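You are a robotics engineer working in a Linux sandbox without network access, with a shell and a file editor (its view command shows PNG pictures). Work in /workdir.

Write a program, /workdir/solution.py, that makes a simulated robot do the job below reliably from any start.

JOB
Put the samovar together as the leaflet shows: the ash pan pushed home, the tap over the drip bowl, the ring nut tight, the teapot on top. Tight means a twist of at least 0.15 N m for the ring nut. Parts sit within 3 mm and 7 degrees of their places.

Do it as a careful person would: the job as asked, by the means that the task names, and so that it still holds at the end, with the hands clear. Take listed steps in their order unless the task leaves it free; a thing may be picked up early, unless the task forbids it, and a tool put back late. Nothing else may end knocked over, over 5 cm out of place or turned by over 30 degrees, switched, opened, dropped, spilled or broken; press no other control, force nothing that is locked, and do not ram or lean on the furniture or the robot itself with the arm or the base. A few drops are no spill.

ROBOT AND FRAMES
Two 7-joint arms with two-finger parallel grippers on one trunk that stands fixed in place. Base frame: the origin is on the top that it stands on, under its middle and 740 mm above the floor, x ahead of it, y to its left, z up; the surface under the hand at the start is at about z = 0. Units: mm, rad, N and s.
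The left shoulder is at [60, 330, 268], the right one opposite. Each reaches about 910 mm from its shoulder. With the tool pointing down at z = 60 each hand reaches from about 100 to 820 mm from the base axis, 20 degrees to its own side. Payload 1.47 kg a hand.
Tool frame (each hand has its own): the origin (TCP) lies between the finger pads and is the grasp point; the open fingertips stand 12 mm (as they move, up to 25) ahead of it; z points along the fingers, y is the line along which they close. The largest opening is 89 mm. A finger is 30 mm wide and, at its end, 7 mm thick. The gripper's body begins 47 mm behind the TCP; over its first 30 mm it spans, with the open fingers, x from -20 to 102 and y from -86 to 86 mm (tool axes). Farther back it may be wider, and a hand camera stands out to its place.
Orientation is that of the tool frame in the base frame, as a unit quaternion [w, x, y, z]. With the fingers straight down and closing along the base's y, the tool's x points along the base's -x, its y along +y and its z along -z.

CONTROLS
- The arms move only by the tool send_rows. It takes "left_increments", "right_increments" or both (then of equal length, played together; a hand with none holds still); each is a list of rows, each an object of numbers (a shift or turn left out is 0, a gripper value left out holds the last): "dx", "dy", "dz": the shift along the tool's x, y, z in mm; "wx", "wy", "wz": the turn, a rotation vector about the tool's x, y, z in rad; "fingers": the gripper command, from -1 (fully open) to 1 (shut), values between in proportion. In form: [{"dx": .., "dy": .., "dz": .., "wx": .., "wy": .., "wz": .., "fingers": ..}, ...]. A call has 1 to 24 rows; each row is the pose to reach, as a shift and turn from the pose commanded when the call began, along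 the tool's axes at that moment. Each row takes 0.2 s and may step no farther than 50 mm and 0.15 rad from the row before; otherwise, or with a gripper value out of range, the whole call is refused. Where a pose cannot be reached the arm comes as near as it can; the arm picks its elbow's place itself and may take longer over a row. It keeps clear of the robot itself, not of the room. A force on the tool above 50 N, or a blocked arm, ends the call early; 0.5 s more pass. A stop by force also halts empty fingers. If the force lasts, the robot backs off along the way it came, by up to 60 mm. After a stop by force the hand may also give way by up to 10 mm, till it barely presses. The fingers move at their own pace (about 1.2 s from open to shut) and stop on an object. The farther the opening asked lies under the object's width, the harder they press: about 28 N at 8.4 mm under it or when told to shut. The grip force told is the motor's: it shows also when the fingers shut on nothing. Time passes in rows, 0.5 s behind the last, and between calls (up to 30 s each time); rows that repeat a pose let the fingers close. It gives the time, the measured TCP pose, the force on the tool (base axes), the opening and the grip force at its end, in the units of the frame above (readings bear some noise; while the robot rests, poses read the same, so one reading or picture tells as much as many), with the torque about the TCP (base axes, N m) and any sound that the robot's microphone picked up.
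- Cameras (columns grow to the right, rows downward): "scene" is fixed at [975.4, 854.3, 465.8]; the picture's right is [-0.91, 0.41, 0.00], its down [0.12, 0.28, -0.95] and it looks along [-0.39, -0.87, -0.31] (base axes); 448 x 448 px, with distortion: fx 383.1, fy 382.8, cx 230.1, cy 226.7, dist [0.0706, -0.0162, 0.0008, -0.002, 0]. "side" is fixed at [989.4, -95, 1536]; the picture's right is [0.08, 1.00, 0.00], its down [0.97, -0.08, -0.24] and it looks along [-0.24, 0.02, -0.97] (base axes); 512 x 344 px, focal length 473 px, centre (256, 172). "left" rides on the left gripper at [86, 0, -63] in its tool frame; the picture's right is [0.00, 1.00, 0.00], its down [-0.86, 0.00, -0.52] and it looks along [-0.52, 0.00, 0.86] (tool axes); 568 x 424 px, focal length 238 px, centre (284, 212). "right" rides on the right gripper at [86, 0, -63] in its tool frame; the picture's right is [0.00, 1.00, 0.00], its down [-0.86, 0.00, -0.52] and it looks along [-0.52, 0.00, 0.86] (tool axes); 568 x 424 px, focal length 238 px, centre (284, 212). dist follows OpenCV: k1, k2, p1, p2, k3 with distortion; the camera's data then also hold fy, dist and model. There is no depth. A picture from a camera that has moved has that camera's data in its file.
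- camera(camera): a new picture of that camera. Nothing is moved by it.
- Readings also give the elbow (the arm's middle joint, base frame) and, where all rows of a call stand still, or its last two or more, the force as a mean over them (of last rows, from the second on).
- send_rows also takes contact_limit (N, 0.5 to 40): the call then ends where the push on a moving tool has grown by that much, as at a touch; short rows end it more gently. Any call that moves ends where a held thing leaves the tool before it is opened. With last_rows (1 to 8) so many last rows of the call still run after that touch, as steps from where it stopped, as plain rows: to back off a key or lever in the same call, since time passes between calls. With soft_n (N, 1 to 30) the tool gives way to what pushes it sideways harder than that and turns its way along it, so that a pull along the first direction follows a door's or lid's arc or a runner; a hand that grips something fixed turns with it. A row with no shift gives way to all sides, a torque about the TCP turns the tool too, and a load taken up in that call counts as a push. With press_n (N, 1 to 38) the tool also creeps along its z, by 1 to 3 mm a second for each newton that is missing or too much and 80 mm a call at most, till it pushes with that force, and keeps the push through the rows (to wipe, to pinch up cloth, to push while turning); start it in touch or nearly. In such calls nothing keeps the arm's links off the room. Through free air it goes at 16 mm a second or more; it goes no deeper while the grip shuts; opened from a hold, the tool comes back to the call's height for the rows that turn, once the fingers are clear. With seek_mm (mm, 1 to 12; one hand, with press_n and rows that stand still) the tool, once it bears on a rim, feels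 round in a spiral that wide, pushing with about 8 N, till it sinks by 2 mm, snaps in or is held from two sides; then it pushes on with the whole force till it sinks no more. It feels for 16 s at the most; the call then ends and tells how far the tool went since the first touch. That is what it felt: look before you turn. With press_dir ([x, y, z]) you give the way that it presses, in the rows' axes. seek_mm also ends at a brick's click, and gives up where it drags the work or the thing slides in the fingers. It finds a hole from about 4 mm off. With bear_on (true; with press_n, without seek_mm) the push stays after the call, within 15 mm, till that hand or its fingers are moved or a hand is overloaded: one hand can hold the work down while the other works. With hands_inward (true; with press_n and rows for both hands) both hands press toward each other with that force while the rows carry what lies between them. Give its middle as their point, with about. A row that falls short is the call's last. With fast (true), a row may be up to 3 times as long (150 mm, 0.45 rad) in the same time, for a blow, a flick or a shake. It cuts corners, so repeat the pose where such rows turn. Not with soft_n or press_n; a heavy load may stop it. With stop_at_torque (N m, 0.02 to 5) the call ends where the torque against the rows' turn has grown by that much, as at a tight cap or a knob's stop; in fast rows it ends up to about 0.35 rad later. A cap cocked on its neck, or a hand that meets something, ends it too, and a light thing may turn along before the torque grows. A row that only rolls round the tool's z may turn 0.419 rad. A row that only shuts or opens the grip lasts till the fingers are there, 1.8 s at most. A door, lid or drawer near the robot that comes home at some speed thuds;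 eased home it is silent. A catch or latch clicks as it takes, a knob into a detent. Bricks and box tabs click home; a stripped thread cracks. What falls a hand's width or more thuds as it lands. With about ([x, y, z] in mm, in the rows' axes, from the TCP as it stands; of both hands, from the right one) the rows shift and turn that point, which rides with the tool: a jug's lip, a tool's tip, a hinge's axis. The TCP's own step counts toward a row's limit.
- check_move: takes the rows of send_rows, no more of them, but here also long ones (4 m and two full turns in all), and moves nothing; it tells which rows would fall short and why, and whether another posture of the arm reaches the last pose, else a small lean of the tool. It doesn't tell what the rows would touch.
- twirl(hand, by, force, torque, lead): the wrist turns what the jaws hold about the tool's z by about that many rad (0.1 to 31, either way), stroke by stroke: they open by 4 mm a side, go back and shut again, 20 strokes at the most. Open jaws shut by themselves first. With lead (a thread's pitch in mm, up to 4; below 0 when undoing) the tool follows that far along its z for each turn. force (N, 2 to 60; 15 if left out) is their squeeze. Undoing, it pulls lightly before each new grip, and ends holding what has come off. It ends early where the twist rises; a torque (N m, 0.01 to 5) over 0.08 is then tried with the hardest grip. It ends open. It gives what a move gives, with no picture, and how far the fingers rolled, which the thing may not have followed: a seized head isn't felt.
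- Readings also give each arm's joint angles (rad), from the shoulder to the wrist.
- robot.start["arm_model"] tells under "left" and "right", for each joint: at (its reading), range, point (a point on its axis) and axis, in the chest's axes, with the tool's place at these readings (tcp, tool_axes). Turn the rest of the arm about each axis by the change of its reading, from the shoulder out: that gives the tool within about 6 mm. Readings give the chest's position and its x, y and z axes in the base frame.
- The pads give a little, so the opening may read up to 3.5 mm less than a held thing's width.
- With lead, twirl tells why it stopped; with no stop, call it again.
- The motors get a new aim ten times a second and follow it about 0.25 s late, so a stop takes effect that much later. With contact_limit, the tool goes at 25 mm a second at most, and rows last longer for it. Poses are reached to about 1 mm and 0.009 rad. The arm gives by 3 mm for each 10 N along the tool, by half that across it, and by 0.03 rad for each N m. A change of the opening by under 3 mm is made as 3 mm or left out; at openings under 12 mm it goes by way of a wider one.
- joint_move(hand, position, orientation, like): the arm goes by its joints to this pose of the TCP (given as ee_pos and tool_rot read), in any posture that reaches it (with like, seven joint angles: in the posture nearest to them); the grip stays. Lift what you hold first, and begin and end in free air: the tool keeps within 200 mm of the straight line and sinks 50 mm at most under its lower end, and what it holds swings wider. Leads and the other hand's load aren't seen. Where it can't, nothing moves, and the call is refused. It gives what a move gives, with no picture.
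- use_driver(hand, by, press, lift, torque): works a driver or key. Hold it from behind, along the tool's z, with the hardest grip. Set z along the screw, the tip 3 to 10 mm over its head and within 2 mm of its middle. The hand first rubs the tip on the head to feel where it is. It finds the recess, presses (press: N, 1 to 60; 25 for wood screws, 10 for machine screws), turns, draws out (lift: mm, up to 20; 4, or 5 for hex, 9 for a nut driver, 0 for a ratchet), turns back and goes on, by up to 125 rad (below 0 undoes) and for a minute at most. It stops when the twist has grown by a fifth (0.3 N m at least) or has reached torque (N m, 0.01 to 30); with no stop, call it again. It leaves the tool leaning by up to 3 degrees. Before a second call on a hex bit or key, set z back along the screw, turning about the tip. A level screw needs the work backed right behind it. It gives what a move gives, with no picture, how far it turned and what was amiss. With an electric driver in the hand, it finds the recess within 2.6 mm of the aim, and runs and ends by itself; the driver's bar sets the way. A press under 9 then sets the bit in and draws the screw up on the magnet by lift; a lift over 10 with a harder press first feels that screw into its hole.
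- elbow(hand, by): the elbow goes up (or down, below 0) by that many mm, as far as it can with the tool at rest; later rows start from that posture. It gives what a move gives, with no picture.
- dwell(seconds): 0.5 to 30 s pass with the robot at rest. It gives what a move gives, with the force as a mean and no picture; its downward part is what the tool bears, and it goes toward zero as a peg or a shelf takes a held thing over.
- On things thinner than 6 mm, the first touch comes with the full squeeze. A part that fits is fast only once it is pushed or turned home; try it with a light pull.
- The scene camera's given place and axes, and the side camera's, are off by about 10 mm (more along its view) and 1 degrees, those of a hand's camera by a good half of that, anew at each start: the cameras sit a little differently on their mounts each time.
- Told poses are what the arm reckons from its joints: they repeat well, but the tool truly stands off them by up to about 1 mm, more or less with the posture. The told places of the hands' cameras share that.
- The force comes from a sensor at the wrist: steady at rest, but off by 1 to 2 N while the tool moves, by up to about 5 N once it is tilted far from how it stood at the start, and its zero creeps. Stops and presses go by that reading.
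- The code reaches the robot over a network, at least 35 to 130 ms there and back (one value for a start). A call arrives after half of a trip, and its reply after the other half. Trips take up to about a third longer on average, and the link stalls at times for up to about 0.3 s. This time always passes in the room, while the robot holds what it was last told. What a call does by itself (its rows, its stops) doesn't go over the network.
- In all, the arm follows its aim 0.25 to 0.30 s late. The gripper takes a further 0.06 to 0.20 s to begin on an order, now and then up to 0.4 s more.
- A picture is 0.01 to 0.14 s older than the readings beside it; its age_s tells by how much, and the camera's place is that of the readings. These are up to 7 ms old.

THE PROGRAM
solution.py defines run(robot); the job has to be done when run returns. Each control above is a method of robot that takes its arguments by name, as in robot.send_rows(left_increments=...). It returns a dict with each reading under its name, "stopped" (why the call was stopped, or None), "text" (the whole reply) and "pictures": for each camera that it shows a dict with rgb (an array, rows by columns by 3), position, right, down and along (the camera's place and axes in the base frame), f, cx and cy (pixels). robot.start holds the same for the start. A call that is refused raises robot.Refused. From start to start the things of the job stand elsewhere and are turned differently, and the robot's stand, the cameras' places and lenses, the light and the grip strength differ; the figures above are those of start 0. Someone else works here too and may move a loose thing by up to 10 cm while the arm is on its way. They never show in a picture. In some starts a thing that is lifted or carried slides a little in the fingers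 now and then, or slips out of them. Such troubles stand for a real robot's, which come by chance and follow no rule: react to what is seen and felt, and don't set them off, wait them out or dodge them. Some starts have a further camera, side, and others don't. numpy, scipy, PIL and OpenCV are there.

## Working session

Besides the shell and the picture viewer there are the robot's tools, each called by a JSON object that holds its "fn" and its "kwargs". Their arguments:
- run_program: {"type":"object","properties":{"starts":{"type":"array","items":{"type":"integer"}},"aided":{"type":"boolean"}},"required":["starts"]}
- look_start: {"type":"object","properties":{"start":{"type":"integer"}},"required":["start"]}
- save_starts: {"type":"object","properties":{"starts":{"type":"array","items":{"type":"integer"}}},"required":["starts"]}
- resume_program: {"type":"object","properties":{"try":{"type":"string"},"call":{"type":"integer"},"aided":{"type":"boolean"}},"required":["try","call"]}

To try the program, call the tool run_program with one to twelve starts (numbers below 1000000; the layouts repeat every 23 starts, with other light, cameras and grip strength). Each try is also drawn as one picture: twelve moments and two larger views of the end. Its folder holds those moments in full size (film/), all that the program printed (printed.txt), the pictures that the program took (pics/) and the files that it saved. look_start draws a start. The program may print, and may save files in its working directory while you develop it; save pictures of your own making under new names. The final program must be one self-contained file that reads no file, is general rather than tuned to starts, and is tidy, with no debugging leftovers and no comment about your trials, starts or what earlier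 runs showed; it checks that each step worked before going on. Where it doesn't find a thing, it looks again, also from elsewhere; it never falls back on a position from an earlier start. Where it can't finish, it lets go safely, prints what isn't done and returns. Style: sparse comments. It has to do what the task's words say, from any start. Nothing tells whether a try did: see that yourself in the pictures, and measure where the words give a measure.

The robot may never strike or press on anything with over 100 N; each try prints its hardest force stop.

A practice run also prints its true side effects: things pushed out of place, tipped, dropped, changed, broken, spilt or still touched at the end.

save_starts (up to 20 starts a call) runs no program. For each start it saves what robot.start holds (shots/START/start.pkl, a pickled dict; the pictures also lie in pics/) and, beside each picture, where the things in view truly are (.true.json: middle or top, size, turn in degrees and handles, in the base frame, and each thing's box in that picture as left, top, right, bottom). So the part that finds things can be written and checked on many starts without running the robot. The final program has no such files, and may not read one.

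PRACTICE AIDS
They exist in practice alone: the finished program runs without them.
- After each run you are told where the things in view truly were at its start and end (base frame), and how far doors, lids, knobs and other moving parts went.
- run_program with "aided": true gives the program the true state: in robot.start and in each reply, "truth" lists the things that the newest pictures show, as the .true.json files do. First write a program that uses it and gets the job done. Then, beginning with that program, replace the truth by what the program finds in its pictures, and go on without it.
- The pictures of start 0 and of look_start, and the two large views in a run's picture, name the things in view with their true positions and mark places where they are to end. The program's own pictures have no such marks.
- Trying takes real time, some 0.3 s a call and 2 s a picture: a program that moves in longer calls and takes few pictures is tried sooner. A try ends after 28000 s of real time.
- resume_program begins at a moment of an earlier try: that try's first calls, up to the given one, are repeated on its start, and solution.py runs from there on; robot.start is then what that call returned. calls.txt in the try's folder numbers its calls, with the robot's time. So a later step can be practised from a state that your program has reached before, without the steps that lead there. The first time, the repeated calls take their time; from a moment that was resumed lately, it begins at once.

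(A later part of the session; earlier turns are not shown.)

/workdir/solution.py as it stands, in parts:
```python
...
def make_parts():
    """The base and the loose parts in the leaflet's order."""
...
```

```bash
cd /workdir; cat src/f_plan.py; cat devtail.py; cat devdrop.py; cat fs.py; cat lg.sh; cat ed.py
```

```text
# ---------------------------------------------------------------- planning

ROOMY = 35.
BACK = 70
HOVER = 22


def carried(T, balls):
    return np.einsum('nab,kb->nka', T[:, :3, :3], balls[:, :3]) + T[:, None, :3, 3]


def backed(T, distance):
    return shifted(T, -distance * T[..., :3, 2])


def raised(T, height):
    return shifted(T, height * UP)


def standoff(entry, gap):
    """The offset that stands off the start of a way in by that gap."""
    return entry + gap * (UP + unit(entry * [1, 1, 0]))


def strain(q):
    """How near postures come to stretched, singular or limited ones."""
    return (6 * (1 - q[..., 3]).clip(0) + .25 * abs(q[..., 4]) + 5 * (.4 - abs(q[..., 5])).clip(0)
            + .05 * abs(q[..., 6]) + 4 * (abs(q[..., 6]) - 2.45).clip(0))


def clearance(p, r, thing):
    """How far each set of balls keeps from the thing."""
    local, far = apply(inv(thing.pose), p), ROOMY + thing.margin
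    near, gap = within(local, thing.shape.bounds, r + far), np.full(p.shape[:2], far)
    if near.any():
        radii = np.broadcast_to(r, near.shape)[near]
        gap[near] = thing.shape.distance(local[near], radii + far) - radii
    return gap.min(1)


def shortest_path(cost):
    """The nodes from 0 to 1; none if there is no way."""
    length, previous = dijkstra(cost, indices=1, return_predecessors=True)
    path = [0] if np.isfinite(length[0]) else []
    while path and path[-1] != 1:
        path.append(previous[path[-1]])
    return path


class Planner:
    """Chooses grips, viewpoints and paths that keep clear of everything whose pose is known."""

    def __init__(self, hands, things):
        self.hands, self.things, self.ignored = hands, things, []

    def known(self, *but):
        return [t for t in self.things if t.pose is not None and t not in (*but, *self.ignored)]

    def room(self, hand, q, width, things, target=None, load=None):
        """For each posture its spare room to the other arm, the table, postures found blocked and each thing."""
        T, grip, links = hand.arm.pose(q), gripper_balls(width), hand.arm.balls(q)
        p, r = np.concatenate([links, carried(T, grip)], 1), np.r_[hand.arm.radii, grip[:, 3]]
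        other = self.hands[hand is self.hands[0]]
        p2 = np.r_[other.arm.balls(other.q)[0], apply(other.pose, [(20, 0, -70), (0, 0, -20)])]
        gaps = [(norm(p[:, r > 15, None] - p2, axis=3) - r[r > 15, None] - np.r_[other.arm.radii, 95, 65])
                .min((1, 2)) - 20, (p[..., 2] - r - np.where(r > 15, 24, 0)).min(1)]
        gaps += [norm(links - stuck, axis=2).max(1) - 25 for stuck in hand.blocked]
        if load:
            p, r = np.concatenate([p, carried(T @ hand.held, load.balls)], 1), np.r_[r, load.balls[:, 3]]
        gaps += [clearance(p, r, t) - (-1 if t is target else 1 if t.placed else t.margin) for t in things]
        return np.array(gaps).T.clip(None, ROOMY)

    def rate(self, hand, legs, target=None):
        """Costs of alternative ways through legs of (poses, width, things); also the postures at the first leg."""
        first, ok = hand.arm.solve(legs[0][0])
        live = np.flatnonzero(ok)
        q, worst = first[live], np.zeros(len(live))
        for T, width, things in legs:
            if len(live):
                step, ok = hand.arm.solve(T[live], q)
                gaps = self.room(hand, step, width, things, target)
                ok &= (abs(step - q).max(1) < 1.2) & (gaps.min(1) > 0)
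                worst = np.maximum(worst, strain(step) + (6 / (gaps.clip(0) + 3) - 6 / (ROOMY + 3)).sum(1))
                live, q, worst = live[ok], step[ok], worst[ok]
        cost = np.full(len(first), np.inf)
        cost[live] = worst
        return cost, first

    def rate_takes(self, hand, part, T):
        legs = [(backed(T, d), part.opening, self.known()) for d in (0, 15, 32, 50, BACK)]
        return self.rate(hand, legs + [(raised(T, z), part.width, self.known(part)) for z in (25, 60)], part)[0]

    def rate_puts(self, hand, part, T, entry):
        things = self.known(part)
        legs = [(backed(T, d), part.width + 10, things) for d in (0, 20, 45, BACK)]
        legs += [(shifted(T, t * entry), part.width, things) for t in np.arange(1, 0, -25 / (norm(entry) + 1))[::-1]]
        return self.rate(hand, legs + [(shifted(T, standoff(entry, HOVER)), part.width, things)])[0]

    def takes(self, hand, part):
        """Tool poses (turn, grip) that take the part where it lies, and their costs."""
        turned = np.concatenate([part.twins(part.pose @ upright((0, 0, 0), a), part.spins) for a in part.play])
        T = turned[:, None] @ part.grips
        cost = self.rate_takes(hand, part, T.reshape(-1, 4, 4)).reshape(T.shape[:2])
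        for R in part.tried:
            cost += .7 * ((T[..., :3, :3] * R).sum((2, 3)) > 2.8)
        return T, cost + part.awkwardness() + 8 * abs(part.play).repeat(part.spins)[:, None]

    def puts(self, hand, part, place, entry, grips):
        """The part's poses at `place` (twin), and the costs (twin, grip) of putting it there."""
        twins = part.twins(place, part.spins)
        T = twins[:, None] @ grips
        cost = self.rate_puts(hand, part, T.reshape(-1, 4, 4), entry).reshape(T.shape[:2])
        swept = np.concatenate([carried(shifted(twins, d), part.balls) for d in (0, entry, standoff(entry, HOVER))], 1)
        for thing in self.known(part) if entry.any() else ():
            if thing.on and not thing.placed:
                cost[clearance(swept, 2, thing) < 1] = np.inf
        return twins, cost

    def drags(self, hand, part, place, grips):
        """For each grip the cost of dragging the part straight to `place`."""
        way, things = np.array([between(part.pose, place, t) for t in np.linspace(0, 1, 13)]), self.known(part)
        if min(clearance(carried(raised(way, 10), part.balls), 2, thing).min() for thing in things) < 6:
            return np.inf
        return self.rate(hand, [(T @ grips, part.width, things) for T in way])[0]

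    def can_take(self, part):
        return any(np.isfinite(self.takes(hand, part)[1]).any() for hand in self.hands)

    def can_put(self, part):
        return any(np.isfinite(self.puts(hand, part, *part.lead_in(), part.grips)[1]).any() for hand in self.hands)

    def transfer(self, part, place, entry, takes=None):
        """The best (hand, tool pose, grip) that takes the part so that it can be put at `place`, or None."""
        best, least = None, np.inf
        for hand, (T, cost) in zip(self.hands, takes or [self.takes(hand, part) for hand in self.hands]):
            usable = np.isfinite(cost).any(0)
            if usable.any():
                cost = cost[:, usable] + self.puts(hand, part, place, entry, part.grips[usable])[1].min(0)
                if part.heavy and np.isfinite(cost.min()):
                    cost += self.drags(hand, part, place, part.grips[usable])
                if cost.min() < least:
                    i, j = np.unravel_index(cost.argmin(), cost.shape)
                    best, least = (hand, T[:, usable][i, j], part.grips[usable][j]), cost.min()
        return best

    def without(self, things, test):
        self.ignored = things
        passed, self.ignored = test(), []
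        return passed

    def blockers(self, test, suspects):
        """The fewest and smallest suspects that have to go for the test to pass; none if that isn't enough."""
        if not self.without(suspects, test):
            return []
        for part in sorted(suspects, key=lambda part: -part.shape.radius):
            rest = [p for p in suspects if p is not part]
            if self.without(rest, test):
                suspects = rest
        return suspects

    def free_spots(self, part, board, shunned):
        """Level poses on the board where the part would stand free, the likeliest first."""
        cell, corner = 4, board.shape.bounds[0, :2] - 120
        size = (-2 * corner / cell).astype(int)

        def cells(p):
            return tuple(np.moveaxis(((p[..., :2] - corner) / cell).astype(int).clip(0, size - 1), -1, 0))

        back, free = inv(board.pose), np.ones(size, np.uint8)
        for thing in self.known(part, board):
            cv2.fillConvexPoly(free, cv2.convexHull(np.int32(cells(apply(back @ thing.pose, thing.shape.skin))).T
                                                    [:, ::-1].copy()), 0)
        space = cell * cv2.distanceTransform(free, cv2.DIST_L2, 5)
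        (x, y, top), yaws = board.shape.bounds[1] - 3, np.arange(0, 360, 30 if part.turns < ROUND else 360)
        T = np.array([upright((a, b, top), rad(yaw)) for a in np.arange(-x, x, 20) for b in np.arange(-y, y, 20)
                      for yaw in yaws])
        foot = carried(T, part.balls[part.balls[:, 2] < 5])
        T = T[(abs(foot[..., :2]) < [x - 8, y - 8]).all((1, 2))]
        gap = space[cells(carried(T, part.balls))].min(1)
        T, gap = board.pose @ T[gap > 12], gap[gap > 12]
        p = T[:, :2, 3]
        cost = (150 / gap.clip(0, 50) + (200 - norm(p - shunned[:2], axis=1)).clip(0) / 25
                + (norm(p, axis=1) - 620).clip(0) / 40 + norm(p - part.pose[:2, 3], axis=1) / 200)
        while len(T):
            spot = T[cost.argmin()]
            yield spot
            unlike = (norm(T[:, :2, 3] - spot[:2, 3], axis=1) > 50) | (T[:, :2, 0] @ spot[:2, 0] < .8)
            T, cost = T[unlike], cost[unlike]

    def viewpoint(self, hand, target, distance, part=None, besides=()):
        """The cheapest (cost, posture) for a picture of the target from a direction unlike `besides`."""
        R = np.array([hand_axes(rad(h), rad(p)) for h in range(0, 360, 30) for p in (-12, 3, 18, 45, 60, 72)])
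        sight = R @ unit(MOUNT[:3, :3] @ [0, -.15, 1])
        eye = target - distance * sight
        T = np.array([frame(e - r @ MOUNT[:3, 3], r) for e, r in zip(eye, R)])
        q, ok = hand.arm.solve(T)
        cost = strain(q) + .4 * abs(q - hand.q).max(1) + 6 * (sight[:, 2] + .85).clip(0)
        for other in besides:
            cost += 30 * (sight @ unit(target - other) - .78).clip(0)
        for thing in self.known(part):
            back = inv(thing.pose)
            for k in np.flatnonzero(ok):
                spots = target + 20 * ring_points(1, 0, np.arange(5) * 1.26) - 25 * sight[k]
                cost[k] += 5 * thing.shape.hides(apply(back, spots), apply(back, eye[k])).mean()
        ok[ok] = self.room(hand, q[ok], hand.width, self.known()).min(1) > 16
        cost[~ok] = np.inf
        return cost.min(), q[cost.argmin()]

    def route(self, hand, goal):
        """Postures that lead to the goal by straight moves of the joints, or None."""
        things, (start, end) = self.known(hand.load), hand.arm.pose([hand.q, goal])
        stops, seeds = [], []
        for T, q in (start, hand.q), (end, goal):
            inward = unit((hand.arm.shoulder - T[:3, 3]) * [1, 1, 0])
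            for lift, pull in product((70, 150, 250, 360), (0, 90, 200)):
                stops.append(shifted(T, lift * UP + pull * inward))
                seeds.append(q)
        long_way = -2 * np.pi * np.sign(yaw_of(end @ inv(start)))
        for t, height, swing in product((.17, .33, .5, .67, .83), (300, 440), (0, long_way)):
            T = between(start, end, t)
            inward = unit((hand.arm.shoulder - T[:3, 3]) * [1, 1, 0])
            stops.append(frame([*(T[:3, 3] + 70 * inward)[:2], height], about_z(t * swing) @ T[:3, :3]))
            seeds.append(hand.q + t * (goal - hand.q))
        q, ok = hand.arm.solve(stops, np.array(seeds))
        nodes = np.r_[[hand.q, goal, hand.rest], q[ok & (np.array(stops)[:, 2, 3] < 700)]]
        spare = self.room(hand, nodes, hand.width, things, load=hand.load).min(1)
        for gap, lean in (ROOMY - 1, .4), (15, .4), (7, 1):
            cost = 1 + abs(nodes[:, None] - nodes).max(2) + .1 * norm(nodes[:, None] - nodes, axis=2)
            blocked = np.r_[False, False, spare[2:] < gap]
            cost[blocked], cost[:, blocked] = np.inf, np.inf
            while path := shortest_path(cost):
                for a, b in zip(path, path[1:]):
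                    if not self.passable(hand, nodes[a], nodes[b], spare[[a, b]], things, gap, lean):
                        cost[a, b] = cost[b, a] = np.inf
                        break
                else:
                    return nodes[path[1:]]
        return None

    def passable(self, hand, a, b, spare, things, gap, lean):
        t = np.linspace(0, 1, int(25 * abs(b - a).sum() ** .7) + 6)[:, None]
        q = a + t * (b - a)
        T = hand.arm.pose(q)
        p = T[:, :3, 3]
        stray = norm(p - p[0] - t * (p[-1] - p[0]), axis=1).max()
        if stray > 170 or p[:, 2].min() < min(p[[0, -1], 2]) - 35 or p[:, 0].min() < min(230, *p[[0, -1], 0]) - 1:
            return False
        if hand.load:
            tilt = np.arccos((T @ hand.held)[:, 2, 2].clip(-1, 1))
            if tilt.max() > max(tilt[[0, -1]]) + lean:
                return False
        need = np.min([gap + 0 * t[:, 0], spare[0] - 1 + .25 * norm(p - p[0], axis=1),
                       spare[1] - 1 + .25 * norm(p - p[-1], axis=1)], 0)
        return bool((self.room(hand, q, hand.width, things, load=hand.load).min(1) >= need).all())


# ---- development only
import pickle,time,functools,traceback
np.set_printoptions(precision=1,suppress=True,linewidth=200)
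TN={'samovar base':('samovar base',(42.2,0,128)),'ash pan':('ash pan',(0,16.7,17)),'drip bowl':('drip bowl',(0,0,16)),'sealing ring':('sealing ring',(0,0,4)),'samovar tank':('samovar tank',(23,0,59)),'tap key':('tap key',(0,0,26)),'tank lid':('tank lid',(0,0,15)),'ring nut':('ring nut',(0,0,9)),'crown':('samovar crown',(0,0,20)),'teapot':('small teapot',(0,0,33)),'infuser':('tea infuser',(0,0,23)),'teapot lid':('teapot lid',(0,0,21.5)),'leaflet':('samovar leaflet',(0,0,132.5))}
LOGF=open('log.txt','w'); TRUTH={}; FRESH={}; ST=dict(t=0,n=0,pic=0,job=None); T0=time.time()
def log(*a): print(f"{ST['t']:.0f}s#{ST['n']}",*a,file=LOGF,flush=True)
def tpose(name,t,board=None):
    c=np.array(t['centre'],float); d=0
    if board is not None and t['tilt']>2:
        l=apply(inv(board),c); d=(0 if l[0]>0 else np.pi) if abs(l[0])-165>abs(l[1])-430 else np.sign(l[1])*np.pi/2
    R=turn(rad(t['tilt'])*np.array([-np.sin(d),np.cos(d),0]))@about_z(rad(t['yaw']-90))
    return frame(c-R@TN[name][1],R)
class Proxy:
    def __init__(s,r):
        s.r=r; s.start=r.start; s.Refused=r.Refused
        for t in r.start.get('truth') or []: TRUTH[t['name']]=t
    def __getattr__(s,k):
        def f(**kw):
            ST['n']+=1
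            try: r=getattr(s.r,k)(**kw)
            except s.Refused as e: log('  REFUSED',k,e,kw if k=='joint_move' else ''); raise
            ST['t']=r.get('time_s',ST['t'])
            if k=='camera':
                FRESH.clear()
                for t in r.get('truth') or []: TRUTH[t['name']]=FRESH[t['name']]=t
                r['pictures'][kw['camera']]['truth']=dict(FRESH)
                return r
            h=kw.get('hand') or ('left' if 'left_increments' in kw else 'right'); rows=kw.get(h+'_increments')
            if h+'_ee_pos' in r:
                d=np.array([rows[-1].get(a,0) for a in('dx','dy','dz')]) if rows else ''
                x=' qerr %.2f'%abs(np.array(r[h+'_joint angles'])-kw['like']).max() if 'like' in kw else ''
                log('  ',h[0],k[:5],d,{a:b for a,b in kw.items() if a not in('hand','position','orientation','like',h+'_increments')} or '','at',np.array(r[h+'_ee_pos']),'F',np.array(r[h+'_force']),'w',r[h+'_width'],r[h+'_grasp_force'],x,r['stopped'] or '',np.round(r[h+'_joint angles'],2).tolist() if 'blocked' in (r['stopped'] or '') else '',*[l for l in r['text'].split('\n') if 'sound' in l.lower() or 'heard' in l.lower()])
            if k in('twirl',) or 'stop_at_torque' in kw: log('    TEXT',r[h+'_wrist_torque'],r['text'][r['text'].find('chest axes'):][60:].replace('\n',' | '))
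            return r
        return f
_view=Hand.view
def view(s,picture):
    v=_view(s,picture); pose=s.pose_in(picture); v.id=ST['pic']; ST['pic']+=1; j=ST['job']
    pickle.dump(dict(picture={k:picture[k] for k in('f','cx','cy')},png=cv2.imencode('.png',picture['rgb'])[1],pose=pose,mount=s.mount,width=s.width,hand=s.name,truth=picture.get('truth'),call=ST['n'],poses={t.name:t.pose for t in j.plan.things},load=s.load and s.load.name,held=s.held),open(f'view{v.id}.pkl','wb'))
    return v
Hand.view=view
def versus(part,T):
    t=TRUTH.get(TN.get(part.name,[0])[0])
    if not t: return ''
    e=(np.degrees(yaw_of(T))+90-t['yaw']+180/part.turns)%(360/part.turns)-180/part.turns
    return f"err {apply(T,TN[part.name][1])-t['centre']} tilt {np.degrees(tilt_of(T)):.1f}/{t['tilt']}"+(f" yaw {e:.1f}" if part.turns<ROUND else '')+('' if t['name'] in FRESH else ' (old)')
_refit=Job.refit
def refit(s,part,views,*a,**k):
    T,m=_refit(s,part,views,*a,**k); ST.get('quiet') or log('   fit',part.name,[v.id for v in views],f'm={m:.2f}',T[:3,3],versus(part,T)); return T,m
Job.refit=refit
_fit=fit
def fit(*a,**k):
    r=_fit(*a,**k); ST['m']=r[1]; return r
_sight=Job.sight
def sight(s,part,views,focus):
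    M=_sight(s,part,views,focus); log('   sight',f"m={ST['m']:.2f}",apply(M,focus)-focus,'yaw %.1f'%np.degrees(yaw_of(M)),versus(part.on,M@part.on.pose)); return M
Job.sight=sight
_measure=Job.measure
def measure(s,part):
    r=_measure(s,part); t=TRUTH.get(TN[part.name][0]); o=TRUTH.get(TN[part.on.name][0]); h=part.nearest_home()
    log('   MEASURED',part.name,r,h[:3,:3].T@(part.pose[:3,3]-h[:3,3]),'ang %.1f'%np.degrees(apart(part.pose,h)[1]),*(['true',h[:3,:3].T@(tpose(part.name,t)[:3,3]-apply(tpose(part.on.name,dict(o,tilt=0)),part.at)),t['tilt'],versus(part,part.pose)] if t and o else [])); return r
Job.measure=measure
_interpret=Job.interpret
def interpret(s,*a):
    ST['quiet']=1
    try: _interpret(s,*a)
    finally: ST['quiet']=0
    for p in [s.board,s.leaflet,s.base]+s.loose(): log('   found',p.name,*(['NONE'] if p.pose is None else [p.pose[:3,3],'yaw %.0f tilt %.0f'%(np.degrees(yaw_of(p.pose)),np.degrees(tilt_of(p.pose))),versus(p,p.pose)]))
Job.interpret=interpret
def quietly(name,after):
    f=getattr(Job,name)
    def g(s,*a,**k):
        q=ST.get('quiet'); ST['quiet']=1
        try: r=f(s,*a,**k)
        finally: ST['quiet']=q
        if not q: after(r,*a)
        return r
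    setattr(Job,name,g)
quietly('settle',lambda r,p,vs,st:log('   settle',p.name,[v.id for v in vs],f'm={r[1]:.2f}',r[0][:3,3],versus(p,r[0])))
quietly('find',lambda r,ps,*a:[log('   find',p.name,*(['NONE'] if p.pose is None else [p.pose[:3,3],'tilt %.0f'%np.degrees(tilt_of(p.pose)),versus(p,p.pose)])) for p in ps])
quietly('check_load',lambda r,h,v:log('   held',h.load.name,v.id,h.load.pose[:3,3],versus(h.load,h.load.pose),'m=%.2f'%ST['job'].refit(h.load,[v],HELD,blurs=FINE)[1] if 0 else ''))
def traced(cls,name):
    f=getattr(cls,name)
    def g(s,*a,**k):
        log(name,*[x.name for x in a if hasattr(x,'name')],f'(real {time.time()-T0:.0f} cpu {time.process_time():.0f})')
        try: return f(s,*a,**k)
        except Setback as e:
            if not hasattr(e,'told'): e.told=1; log('SETBACK',name,e); ST.setdefault('sb',[]).append(f"{ST['n']}:{e}")
            raise
    setattr(cls,name,g)
for n in 'mount take grasp insert feed set_down put_away set_aside tighten inspect survey search locate adjust measure'.split():
    if hasattr(Job,n): traced(Job,n)
_init=Job.__init__
def init(s,robot): _init(s,robot); ST['job']=s
Job.__init__=init
def report(job):
    b=TRUTH.get('samovar base')
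    for p in job.parts if b else []:
        t=TRUTH.get(TN[p.name][0])
        if t: log('REL',p.name,apply(inv(tpose('samovar base',b)),tpose(p.name,t)[:3,3]),'yaw',t['yaw']-b['yaw'],'tilt',t['tilt'])
_run=run
def run(robot):
    robot=Proxy(robot)
    try: _run(robot)
    except Exception: log(traceback.format_exc()); print(traceback.format_exc()[-400:])
    report(ST['job']); log('END',ST.get('sb'))

# ---- development only: let go of some parts on purpose to practise recovery
DROPS={}
_carry=Job.carry
def carry(s,hand,place,entry):
    if not DROPS:
        rng=np.random.default_rng(int(abs(s.robot.start['left_ee_pos'][0])*10)+int(s.robot.start['right_ee_pos'][2]*10))
        DROPS.update({'tap key':0,rng.choice(['infuser','teapot lid']):rng.choice([0,50]),rng.choice(['crown','ash pan','drip bowl','tank lid','sealing ring']):50})
        log('PLANNED DROPS',DROPS)
    h=DROPS.get(hand.load.name)
    if h is not None:
        DROPS[hand.load.name]=None; log('FORCED DROP',hand.load.name,h)
        if h: hand.move(raised(hand.pose,h),15)
        w=hand.width; hand.grip(w+8); hand.grip(w-8); hand.check_grip()
    return _carry(s,hand,place,entry)
Job.carry=carry
_persist=persist
def persist(step,*a):
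    try: return _persist(step,*a)
    except Setback as e:
        if not a or a[0].name!='tap key': raise
        log('GAVE UP key',e); j=ST['job']
        for h in j.hands:
            if h.load: j.put_away(h)
        a[0].lost=False; j.parts.remove(a[0])
import glob,re,sys
for f in sorted(glob.glob(f'runs/{sys.argv[1]}*/log.txt')):
    L=open(f).read().split('\n'); out=[]; cur=None
    for l in L:
        w=l.split()
        if len(w)>2 and w[1]=='mount':
            n=' '.join(w[2:4]).replace(' (real',''); n='cap' if n=='teapot lid' else n.split()[-1][:4]
            if not out or out[-1][0]!=n: out.append([n,''])
            else: out[-1][1]+='!'
        elif out:
            if 'soft_n' in l and re.search(r"'contact_limit': (2.5|3|5),",l): out[-1][1]+='s' if 'stopped' in l else 'g'
            elif 'soft_n' in l: out[-1][1]+=''
            elif len(w)>1 and w[1] in('adjust','set_aside','put_away','survey','search'): out[-1][1]+={'adjust':'A','set_aside':'M','put_away':'P','survey':'V','search':'?'}[w[1]]
            elif ' twirl ' in l: out[-1][1]+='t'
    n=int(f.split('start')[1].split('/')[0])
    print(n,n%23,*[f'{a}:{b}' for a,b in out],'|',L[-2].split()[0],(re.findall(r'real (\d+) cpu (\d+)',open(f).read()) or [''])[-1])
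    if 'END None' not in L[-2]: print('    ',re.sub(r"the |'|samovar ",'',L[-2].split('END')[-1])[:int(sys.argv[2]) if len(sys.argv)>2 else 260])
#!/bin/bash
# lg.sh run from to : compact log
awk -v a="$2" -v b="$3" '{split($1,x,"#"); n=x[2]+0} n>=a && n<=b' runs/$1/log.txt | grep -v "^[^ ]*    [lr] joint .*qerr [0-9.]* *$" | sed -E "s/ +/ /g; s/\[ /[/g; s/ \]/]/g; s/'contact_limit'/c/; s/, 'soft_n': 1.5/ s/; s/the force on the tool cha/F/; s/send_ //; s/stopped in row ([0-9]+) \([a-z ]+\): (.{25}).*(heard.*)?/STOP\1 \2 \3/; s/\(real.*//; s/the force on the tool cha/F/; s/samovar //" | cut -c1-${4:-170}
def sub(fn,a,b,cnt=1):
    import glob
    fn=glob.glob('/workdir/src/'+fn+'_*.py')[0] if len(fn)==1 else fn
    s=open(fn).read(); assert a in s,(fn,a); open(fn,'w').write(s.replace(a,b,cnt))
def swap(fn,start,end,new):
    import glob
    fn=glob.glob('/workdir/src/'+fn+'_*.py')[0]
    s=open(fn).read(); i=s.index(start); j=s.index(end,i+1) if end else len(s); open(fn,'w').write(s[:i]+new+s[j:])
```

```bash
cd /workdir; export OMP_NUM_THREADS=1 OPENBLAS_NUM_THREADS=1; ./mk.sh; python3 -c "
import solution as s
b,p=s.make_parts()
for x in [b]+p: print(x.name, round(x.shape.radius,1), x.turns)
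"; cat src/b_geo.py src/d_see.py
```

```text
samovar base 173.7 1
ash pan 60.1 1
drip bowl 34.8 24
sealing ring 33.1 24
samovar tank 124.5 1
tap key 29.1 2
tank lid 68.5 2
ring nut 31.7 24
crown 44.8 24
teapot 81.8 1
infuser 36.9 24
teapot lid 32.8 24


# ---------------------------------------------------------------- solids

class Solid:
    """A counter-clockwise polygon, swept into a body by a subclass and set at `place` in its part."""

    def __init__(self, polygon, place=None, drawn=True):
        self.a = np.array(polygon, float)
        if np.sum(self.a[:, 0] * np.roll(self.a[:, 1], -1) - self.a[:, 1] * np.roll(self.a[:, 0], -1)) < 0:
            self.a = self.a[::-1]
        self.d = np.roll(self.a, -1, 0) - self.a
        self.length = norm(self.d, axis=1)
        self.normal = unit(self.d[:, ::-1] * [1, -1])
        self.before = np.roll(self.normal, 1, 0)
        self.sharp = (self.normal * self.before).sum(1) < .8
        self.place = np.eye(4) if place is None else place
        self.back = inv(self.place)
        self.drawn = drawn

    def flat_distance(self, p, sides=slice(None)):
        w = p[:, None] - self.a
        t = np.clip((w * self.d).sum(2) / self.length ** 2, 0, 1)
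        gap = norm(w - t[..., None] * self.d, axis=2)[:, sides].min(1)
        crosses = (w[..., 1] >= 0) != (w[..., 1] >= self.d[:, 1])
        left = (self.d[:, 0] * w[..., 1] - self.d[:, 1] * w[..., 0]) * self.d[:, 1] > 0
        return np.where((crosses & left).sum(1) % 2, -gap, gap)


def spread(length, step):
    n = max(1, int(round(length / step)))
    return (np.arange(n) + .5) / n


def within(p, bounds, reach):
    return np.maximum(bounds[0] - p, p - bounds[1]).max(-1) < reach


def ring_points(r, z, angle):
    return np.stack(np.broadcast_arrays(r * np.cos(angle), r * np.sin(angle), z), -1)


class Lathe(Solid):
    """The polygon (radius, height) turned about z."""

    def __init__(self, polygon, place=None, drawn=True):
        super().__init__(polygon, place, drawn)
        r, top = self.a.max(0)
        self.bounds = np.array([[-r, -r, self.a[:, 1].min()], [r, r, top]])

    def distance(self, p):
        off_axis = (self.a[:, 0] > 0) | (self.d[:, 0] != 0)
        return self.flat_distance(np.c_[np.hypot(p[:, 0], p[:, 1]) + 1e-6, p[:, 2]], off_axis)

    def hits(self, p, ray):
        dz = np.where(abs(self.d[:, 1]) < 1e-3, 1e-3, self.d[:, 1])
        k = self.d[:, 0] / dz
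        r, dr = self.a[:, 0] + k * (p[:, 2:] - self.a[:, 1]), k * ray[:, 2:]
        a = (ray[:, :2] ** 2).sum(1)[:, None] - dr ** 2 + 1e-9
        b = (p[:, :2] * ray[:, :2]).sum(1)[:, None] - r * dr
        root = b * b - a * ((p[:, :2] ** 2).sum(1)[:, None] - r * r)
        hit = False
        for sign in (-1, 1):
            t = (-b + sign * np.sqrt(abs(root))) / a
            along = (p[:, 2:] + t * ray[:, 2:] - self.a[:, 1]) / dz
            hit = hit | (root > 0) & (t > 0) & (t < 1) & (along >= 0) & (along <= 1)
        return hit.any(1)

    def outline(self, eye, step):
        """Points, tangents, outward normals and silhouette flags of the edges seen from the eye."""
        reach, toward = np.hypot(eye[0], eye[1]) + 1e-6, np.arctan2(eye[1], eye[0])
        for (r, z), d, n, m, sharp, size in zip(self.a, self.d, self.normal, self.before, self.sharp, self.length):
            if r > 0:
                angle = 2 * np.pi * spread(2 * np.pi * r, step)
                out = reach * np.cos(angle - toward) - r
                rim = (n[0] * out + n[1] * (eye[2] - z) > 0) != (m[0] * out + m[1] * (eye[2] - z) > 0)
                angle, rim = angle[rim | sharp], rim[rim | sharp]
                yield (ring_points(r, z, angle), ring_points(1, 0, angle + np.pi / 2),
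                       ring_points(*unit(n + m), angle), rim)
            if n[0] > .05 and size > step / 2 and abs(cos := (r - n[1] * (eye[2] - z) / n[0]) / reach) < 1:
                t = spread(size, step)
                for angle in toward + np.arccos(cos) * np.array([[-1], [1]]) * np.ones(len(t)):
                    yield (ring_points(r + t * d[0], z + t * d[1], angle), ring_points(*d / size, angle),
                           ring_points(*n, angle), t > 0)

    def surface(self, step):
        for (r, z), d, n, size in zip(self.a, self.d, self.normal, self.length):
            for t in spread(size, step) if r > 0 or d[0] else ():
                angle = 2 * np.pi * spread(2 * np.pi * (r + t * d[0]), step)
                yield ring_points(r + t * d[0], z + t * d[1], angle), ring_points(*n, angle)


class Prism(Solid):
    """The polygon (x, y) drawn up from z = low to z = high."""

    def __init__(self, polygon, low, high, place=None, drawn=True):
        super().__init__(polygon, place, drawn)
        self.low, self.high = low, high
        self.bounds = np.array([[*self.a.min(0), low], [*self.a.max(0), high]])

    def distance(self, p):
        d = np.c_[self.flat_distance(p[:, :2]), np.maximum(self.low - p[:, 2], p[:, 2] - self.high)]
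        return norm(np.maximum(d, 0), axis=1) + np.minimum(d.max(1), 0)

    def hits(self, p, ray):
        n = np.r_[np.c_[self.normal, 0 * self.length], [UP, -UP]]
        room = np.r_[(self.normal * self.a).sum(1), self.high, -self.low] - p @ n.T
        rate = ray @ n.T + 1e-9
        t = room / rate
        return np.where(rate < 0, t, 0).max(1) < np.minimum(np.where(rate > 0, t, 1).min(1), 1)

    def outline(self, eye, step):
        for a, d, n, m, sharp, size in zip(self.a, self.d, self.normal, self.before, self.sharp, self.length):
            faces = n @ (eye[:2] - a) > 0
            t = spread(size, step)[:, None]
            for z, up in ((self.low, -1), (self.high, 1)) if size > step / 2 else ():
                yield (np.c_[a + t * d, z + 0 * t], np.r_[d / size, 0] + 0 * t, np.r_[n, up] * .7 + 0 * t,
                       np.full(len(t), faces != (up * (eye[2] - z) > 0)))
            rim = faces != (m @ (eye[:2] - a) > 0)
            if (sharp or rim) and self.high - self.low > step / 2:
                t = spread(self.high - self.low, step)[:, None]
                yield (np.c_[a + 0 * t, self.low + t * (self.high - self.low)], UP + 0 * t,
                       np.r_[unit(n + m), 0] + 0 * t, np.full(len(t), rim))

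    def surface(self, step):
        for a, d, n, size in zip(self.a, self.d, self.normal, self.length):
            t = spread(size, step)[:, None]
            for z in self.low + (self.high - self.low) * spread(self.high - self.low, step):
                yield np.c_[a + t * d, z + 0 * t], np.r_[n, 0] + 0 * t
        low, span = self.a.min(0), np.ptp(self.a, axis=0)
        grid = np.stack(np.meshgrid(spread(span[0], step), spread(span[1], step)), -1).reshape(-1, 2) * span + low
        grid = grid[self.flat_distance(grid) < 0]
        for z, up in ((self.low, -UP), (self.high, UP)):
            yield np.c_[grid, np.full(len(grid), z)], np.tile(up, (len(grid), 1))


def box(x0, x1, y0, y1, z0, z1, drawn=True):
    return Prism([(x0, y0), (x1, y0), (x1, y1), (x0, y1)], z0, z1, drawn=drawn)


def tube(inner, outer, low, high, x=0, y=0, drawn=True):
    return Lathe([(inner, low), (outer, low), (outer, high), (inner, high)], frame([x, y, 0]), drawn)


def rod(a, b, r0, r1=None, drawn=True):
    """A round bar; only its long sides count as edges."""
    d = np.subtract(b, a, dtype=float)
    place = frame(a, Rotation.align_vectors([d], [UP])[0].as_matrix())
    bar = Lathe([(0, 0), (r0, 0), (r1 or r0, norm(d)), (0, norm(d))], place, drawn)
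    bar.sharp[:] = False
    return bar


class Shape:
    """Solids in one frame, each with the name of its material."""

    def __init__(self, step=5, **by_material):
        self.solids = [s for group in by_material.values() for s in group]
        skin = [(apply(s.place, p), n @ s.place[:3, :3].T, np.full(len(p), name))
                for name, group in by_material.items() for s in group for p, n in s.surface(step)]
        self.skin, self.facing, self.material = map(np.concatenate, zip(*skin))
        self.bounds = np.array([self.skin.min(0) - 3, self.skin.max(0) + 3])
        self.centre = self.bounds.mean(0)
        self.radius = norm(self.skin - self.centre, axis=1).max() + 3

    def distance(self, p, reach):
        """The signed distance of each point, or its reach where it lies farther off."""
        found = np.array(reach, float)
        for s in self.solids:
            q = apply(s.back, p)
            near = within(q, s.bounds, found.clip(0))
            if near.any():
                found[near] = np.minimum(found[near], s.distance(q[near]))
        return found

    def hides(self, p, eye):
        hidden = np.zeros(len(p), bool)
        ray = eye - p
        t = np.clip(((self.centre - p) * ray).sum(1) / (ray * ray).sum(1), 0, 1)
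        near = norm(p + t[:, None] * ray - self.centre, axis=1) < self.radius
        for s in self.solids if near.any() else ():
            q = apply(s.back, p[near])
            hidden[near] |= s.hits(q, apply(s.back, eye) - q)
        return hidden

    def outline(self, eye, step):
        """The edge points that the shape itself doesn't hide, with tangents and weights."""
        found = [(apply(s.place, p), t @ s.place[:3, :3].T, n @ s.place[:3, :3].T, rim)
                 for s in self.solids if s.drawn for p, t, n, rim in s.outline(apply(s.back, eye), step)]
        p, t, n, rim = map(np.concatenate, zip(*found))
        seen = ~self.hides(p + .4 * n, eye)
        return p[seen], t[seen], np.where(rim[seen], 1, .6)


# ---------------------------------------------------------------- pictures

# usual tones and their scatter
COLOURS = {'dark': [(.27, .27, 3.95), (.14, .2, .35)], 'black': [(.18, .14, 3.5), (.14, .16, .45)],
           'brass': [(.3, .8, 4.7), (.17, .25, .8)], 'copper': [(.62, .48, 4.55), (.2, .22, .8)],
           'china': [(.08, .11, 5.25), (.1, .11, .45)], 'steel': [(.08, .12, 4.9), (.1, .11, .8)],
           'rubber': [(.82, .28, 4.7), (.25, .16, .6)], 'wood': [(.25, .33, 4.8), (.12, .12, .45)]}


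def blur(image, sigma):
    return cv2.GaussianBlur(image, (0, 0), sigma)


def sample(image, u):
    flat = u.reshape(-1, 2).astype(np.float32)
    grid = np.resize(flat, (len(flat) // 1024 + 1, 1024, 2))
    found = cv2.remap(image, grid, None, cv2.INTER_LINEAR).reshape((-1,) + image.shape[2:])
    return found[:len(flat)].reshape(u.shape[:-1] + image.shape[2:])


def across(u, ahead):
    return unit(ahead - u)[..., ::-1] * [1, -1]


def edge_tensor(rgb, mask):
    grey = rgb.mean(2)
    mixed = np.dstack([grey, blur(rgb @ np.float32([[1, 0], [-1, .8], [0, -.8]]), .7)])
    scale = (mask / (8 * blur(grey, 3) + 240))[..., None]
    gx, gy = cv2.Sobel(mixed, -1, 1, 0) * scale, cv2.Sobel(mixed, -1, 0, 1) * scale
    return np.dstack([(gx * gx).sum(2), (gx * gy).sum(2), (gy * gy).sum(2)])


def contrast(J, n):
    """How much more the picture changes along n than across it."""
    along = J[..., 0] * n[..., 0] ** 2 + 2 * J[..., 1] * n[..., 0] * n[..., 1] + J[..., 2] * n[..., 1] ** 2
    return np.maximum(np.sqrt(abs(along)) - 1.5 * np.sqrt(abs(J[..., 0] + J[..., 2] - along)), 0)


def edginess(change):
    return change ** 2 / (change ** 2 + .025 ** 2)


def tones(rgb):
    """Log ratios of red to green and green to blue, and log brightness."""
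    c = np.log(rgb + 8)
    return np.stack([c[..., 0] - c[..., 1], c[..., 1] - c[..., 2], c.mean(-1)], -1)


def likeness(tone, material):
    usual, scatter = np.float32(COLOURS[material])
    return np.exp(-.5 * (((tone - usual) / scatter) ** 2).sum(-1))


class View:
    """A picture with its camera's pose; `cover` lists corner points of what blocks its sight."""

    def __init__(self, picture, pose, cover=()):
        self.eye, self.back = pose[:3, 3], inv(pose)
        self.focal, self.middle = picture['f'], np.array([picture['cx'], picture['cy']]) - .5
        self.rgb, rgb = picture['rgb'], blur(picture['rgb'].astype(np.float32), .6)
        self.open = np.zeros(rgb.shape[:2], np.uint8)
        self.open[3:-3, 3:-3] = 255
        for corners in cover:
            cv2.fillConvexPoly(self.open, cv2.convexHull(self.project(corners).round().astype(np.int32)), 0)
        self.open = cv2.erode(self.open, np.ones((5, 5)))
        self.tensor, self.load = edge_tensor(rgb, self.open > 0), []

    def colours(self, p):
        return sample(blur(self.rgb.astype(np.float32), .6), self.project(p))

    def project(self, p):
        c = apply(self.back, p)
        return c[..., :2] / np.maximum(c[..., 2:], 1) * self.focal + self.middle

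    def features(self):
        """Sight lines to distinctive spots, and what these look like."""
        spots, looks = cv2.SIFT_create(900, contrastThreshold=.015).detectAndCompute(self.rgb[..., 1], self.open)
        u = (np.reshape([spot.pt for spot in spots], (-1, 2)) - self.middle) / self.focal
        return unit(np.c_[u, np.ones(len(u))] @ self.back[:3, :3]), looks

    def shows(self, p):
        return (sample(self.open, self.project(p)) == 255) & (apply(self.back, p)[..., 2] > 10)

    def edges(self, p, tangent, blurred):
        """For model edge points: image normals, offsets to the picture's edges and how sure these are."""
        u = self.project(p)
        n = across(u, self.project(p + .1 * tangent))
        steps = int(5 * blurred) + 4
        offset = np.arange(-steps, steps + 1) * .5
        e = contrast(sample(self.tensor, u[:, None] + offset[:, None] * n[:, None]), n[:, None])
        before, here, after = e[:, :-2], e[:, 1:-1], e[:, 2:]
        offset = offset[1:-1] + .25 * ((after - before) / np.maximum(2 * here - before - after, 1e-6)).clip(-1, 1)
        pull = ((here > before) & (here >= after)) * edginess(here) * np.exp(-.5 * (offset / blurred) ** 2)
        share = pull ** 2 / ((pull ** 2).sum(1, keepdims=True) + 1e-9)
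        return n, (share * offset).sum(1), pull.max(1)

    def outline(self, shape, T, others=()):
        step = np.clip(3 * norm(apply(T, shape.centre) - self.eye) / self.focal, 1.5, 6)
        p, tangent, weight = shape.outline(apply(inv(T), self.eye), step)
        p, tangent = apply(T, p), tangent @ T[:3, :3].T
        seen = self.shows(p)
        for other, pose in [*others, *self.load]:
            back = inv(pose)
            seen[seen] = ~other.hides(apply(back, p[seen] + .6 * unit(self.eye - p[seen])), apply(back, self.eye))
        return p[seen], tangent[seen], weight[seen]


def fit(bodies, views, others, give, blurs=(3, 2, 1.3, .8), focus=None):
    """The rigid motion, expected within `give`, that lays (shape, pose) pairs on the edges seen; and the match."""
    pivot = apply(bodies[0][1], bodies[0][0].centre) if focus is None else focus
    M, stiff, match = np.eye(4), 1 / np.square(give), 0
    for blurred in blurs:
        moved, back = [(shape, M @ T) for shape, T in bodies], inv(M)
        outlines = [[np.concatenate(a) for a in zip(*(view.outline(*body, others + moved[:k] + moved[k + 1:])
                                                      for k, body in enumerate(moved)))] for view in views]
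        for _ in range(4):
            centre, since = apply(M, pivot), M @ back
            H, b, found, total = np.diag(stiff), -stiff * np.r_[centre - pivot, turn_of(M[:3, :3])], 0, 5
            for view, (p, tangent, weight) in zip(views, outlines):
                if len(p):
                    p = apply(since, p)
                    if focus is not None:
                        weight = weight * 2 / (1 + (norm(p - centre, axis=1) / 35) ** 2)
                    n, offset, sure = view.edges(p, tangent @ since[:3, :3].T, blurred)
                    c = apply(view.back, p)
                    g = np.c_[n, -(n * c[:, :2]).sum(1) / c[:, 2]] * view.focal / c[:, 2:] @ view.back[:3, :3]
                    J = np.c_[g, np.cross(p - centre, g)]
                    w = weight * sure / (2 * blurred ** 2 + 2)
                    H, b = H + J.T * w @ J, b + J.T @ (w * offset)
                    found, total = found + weight @ sure, total + weight.sum()
            step = 1.3 * np.linalg.solve(H, b)
            M, match = frame(centre + step[:3], turn(step[3:])) @ frame(-centre) @ M, found / total
    return M, match
```

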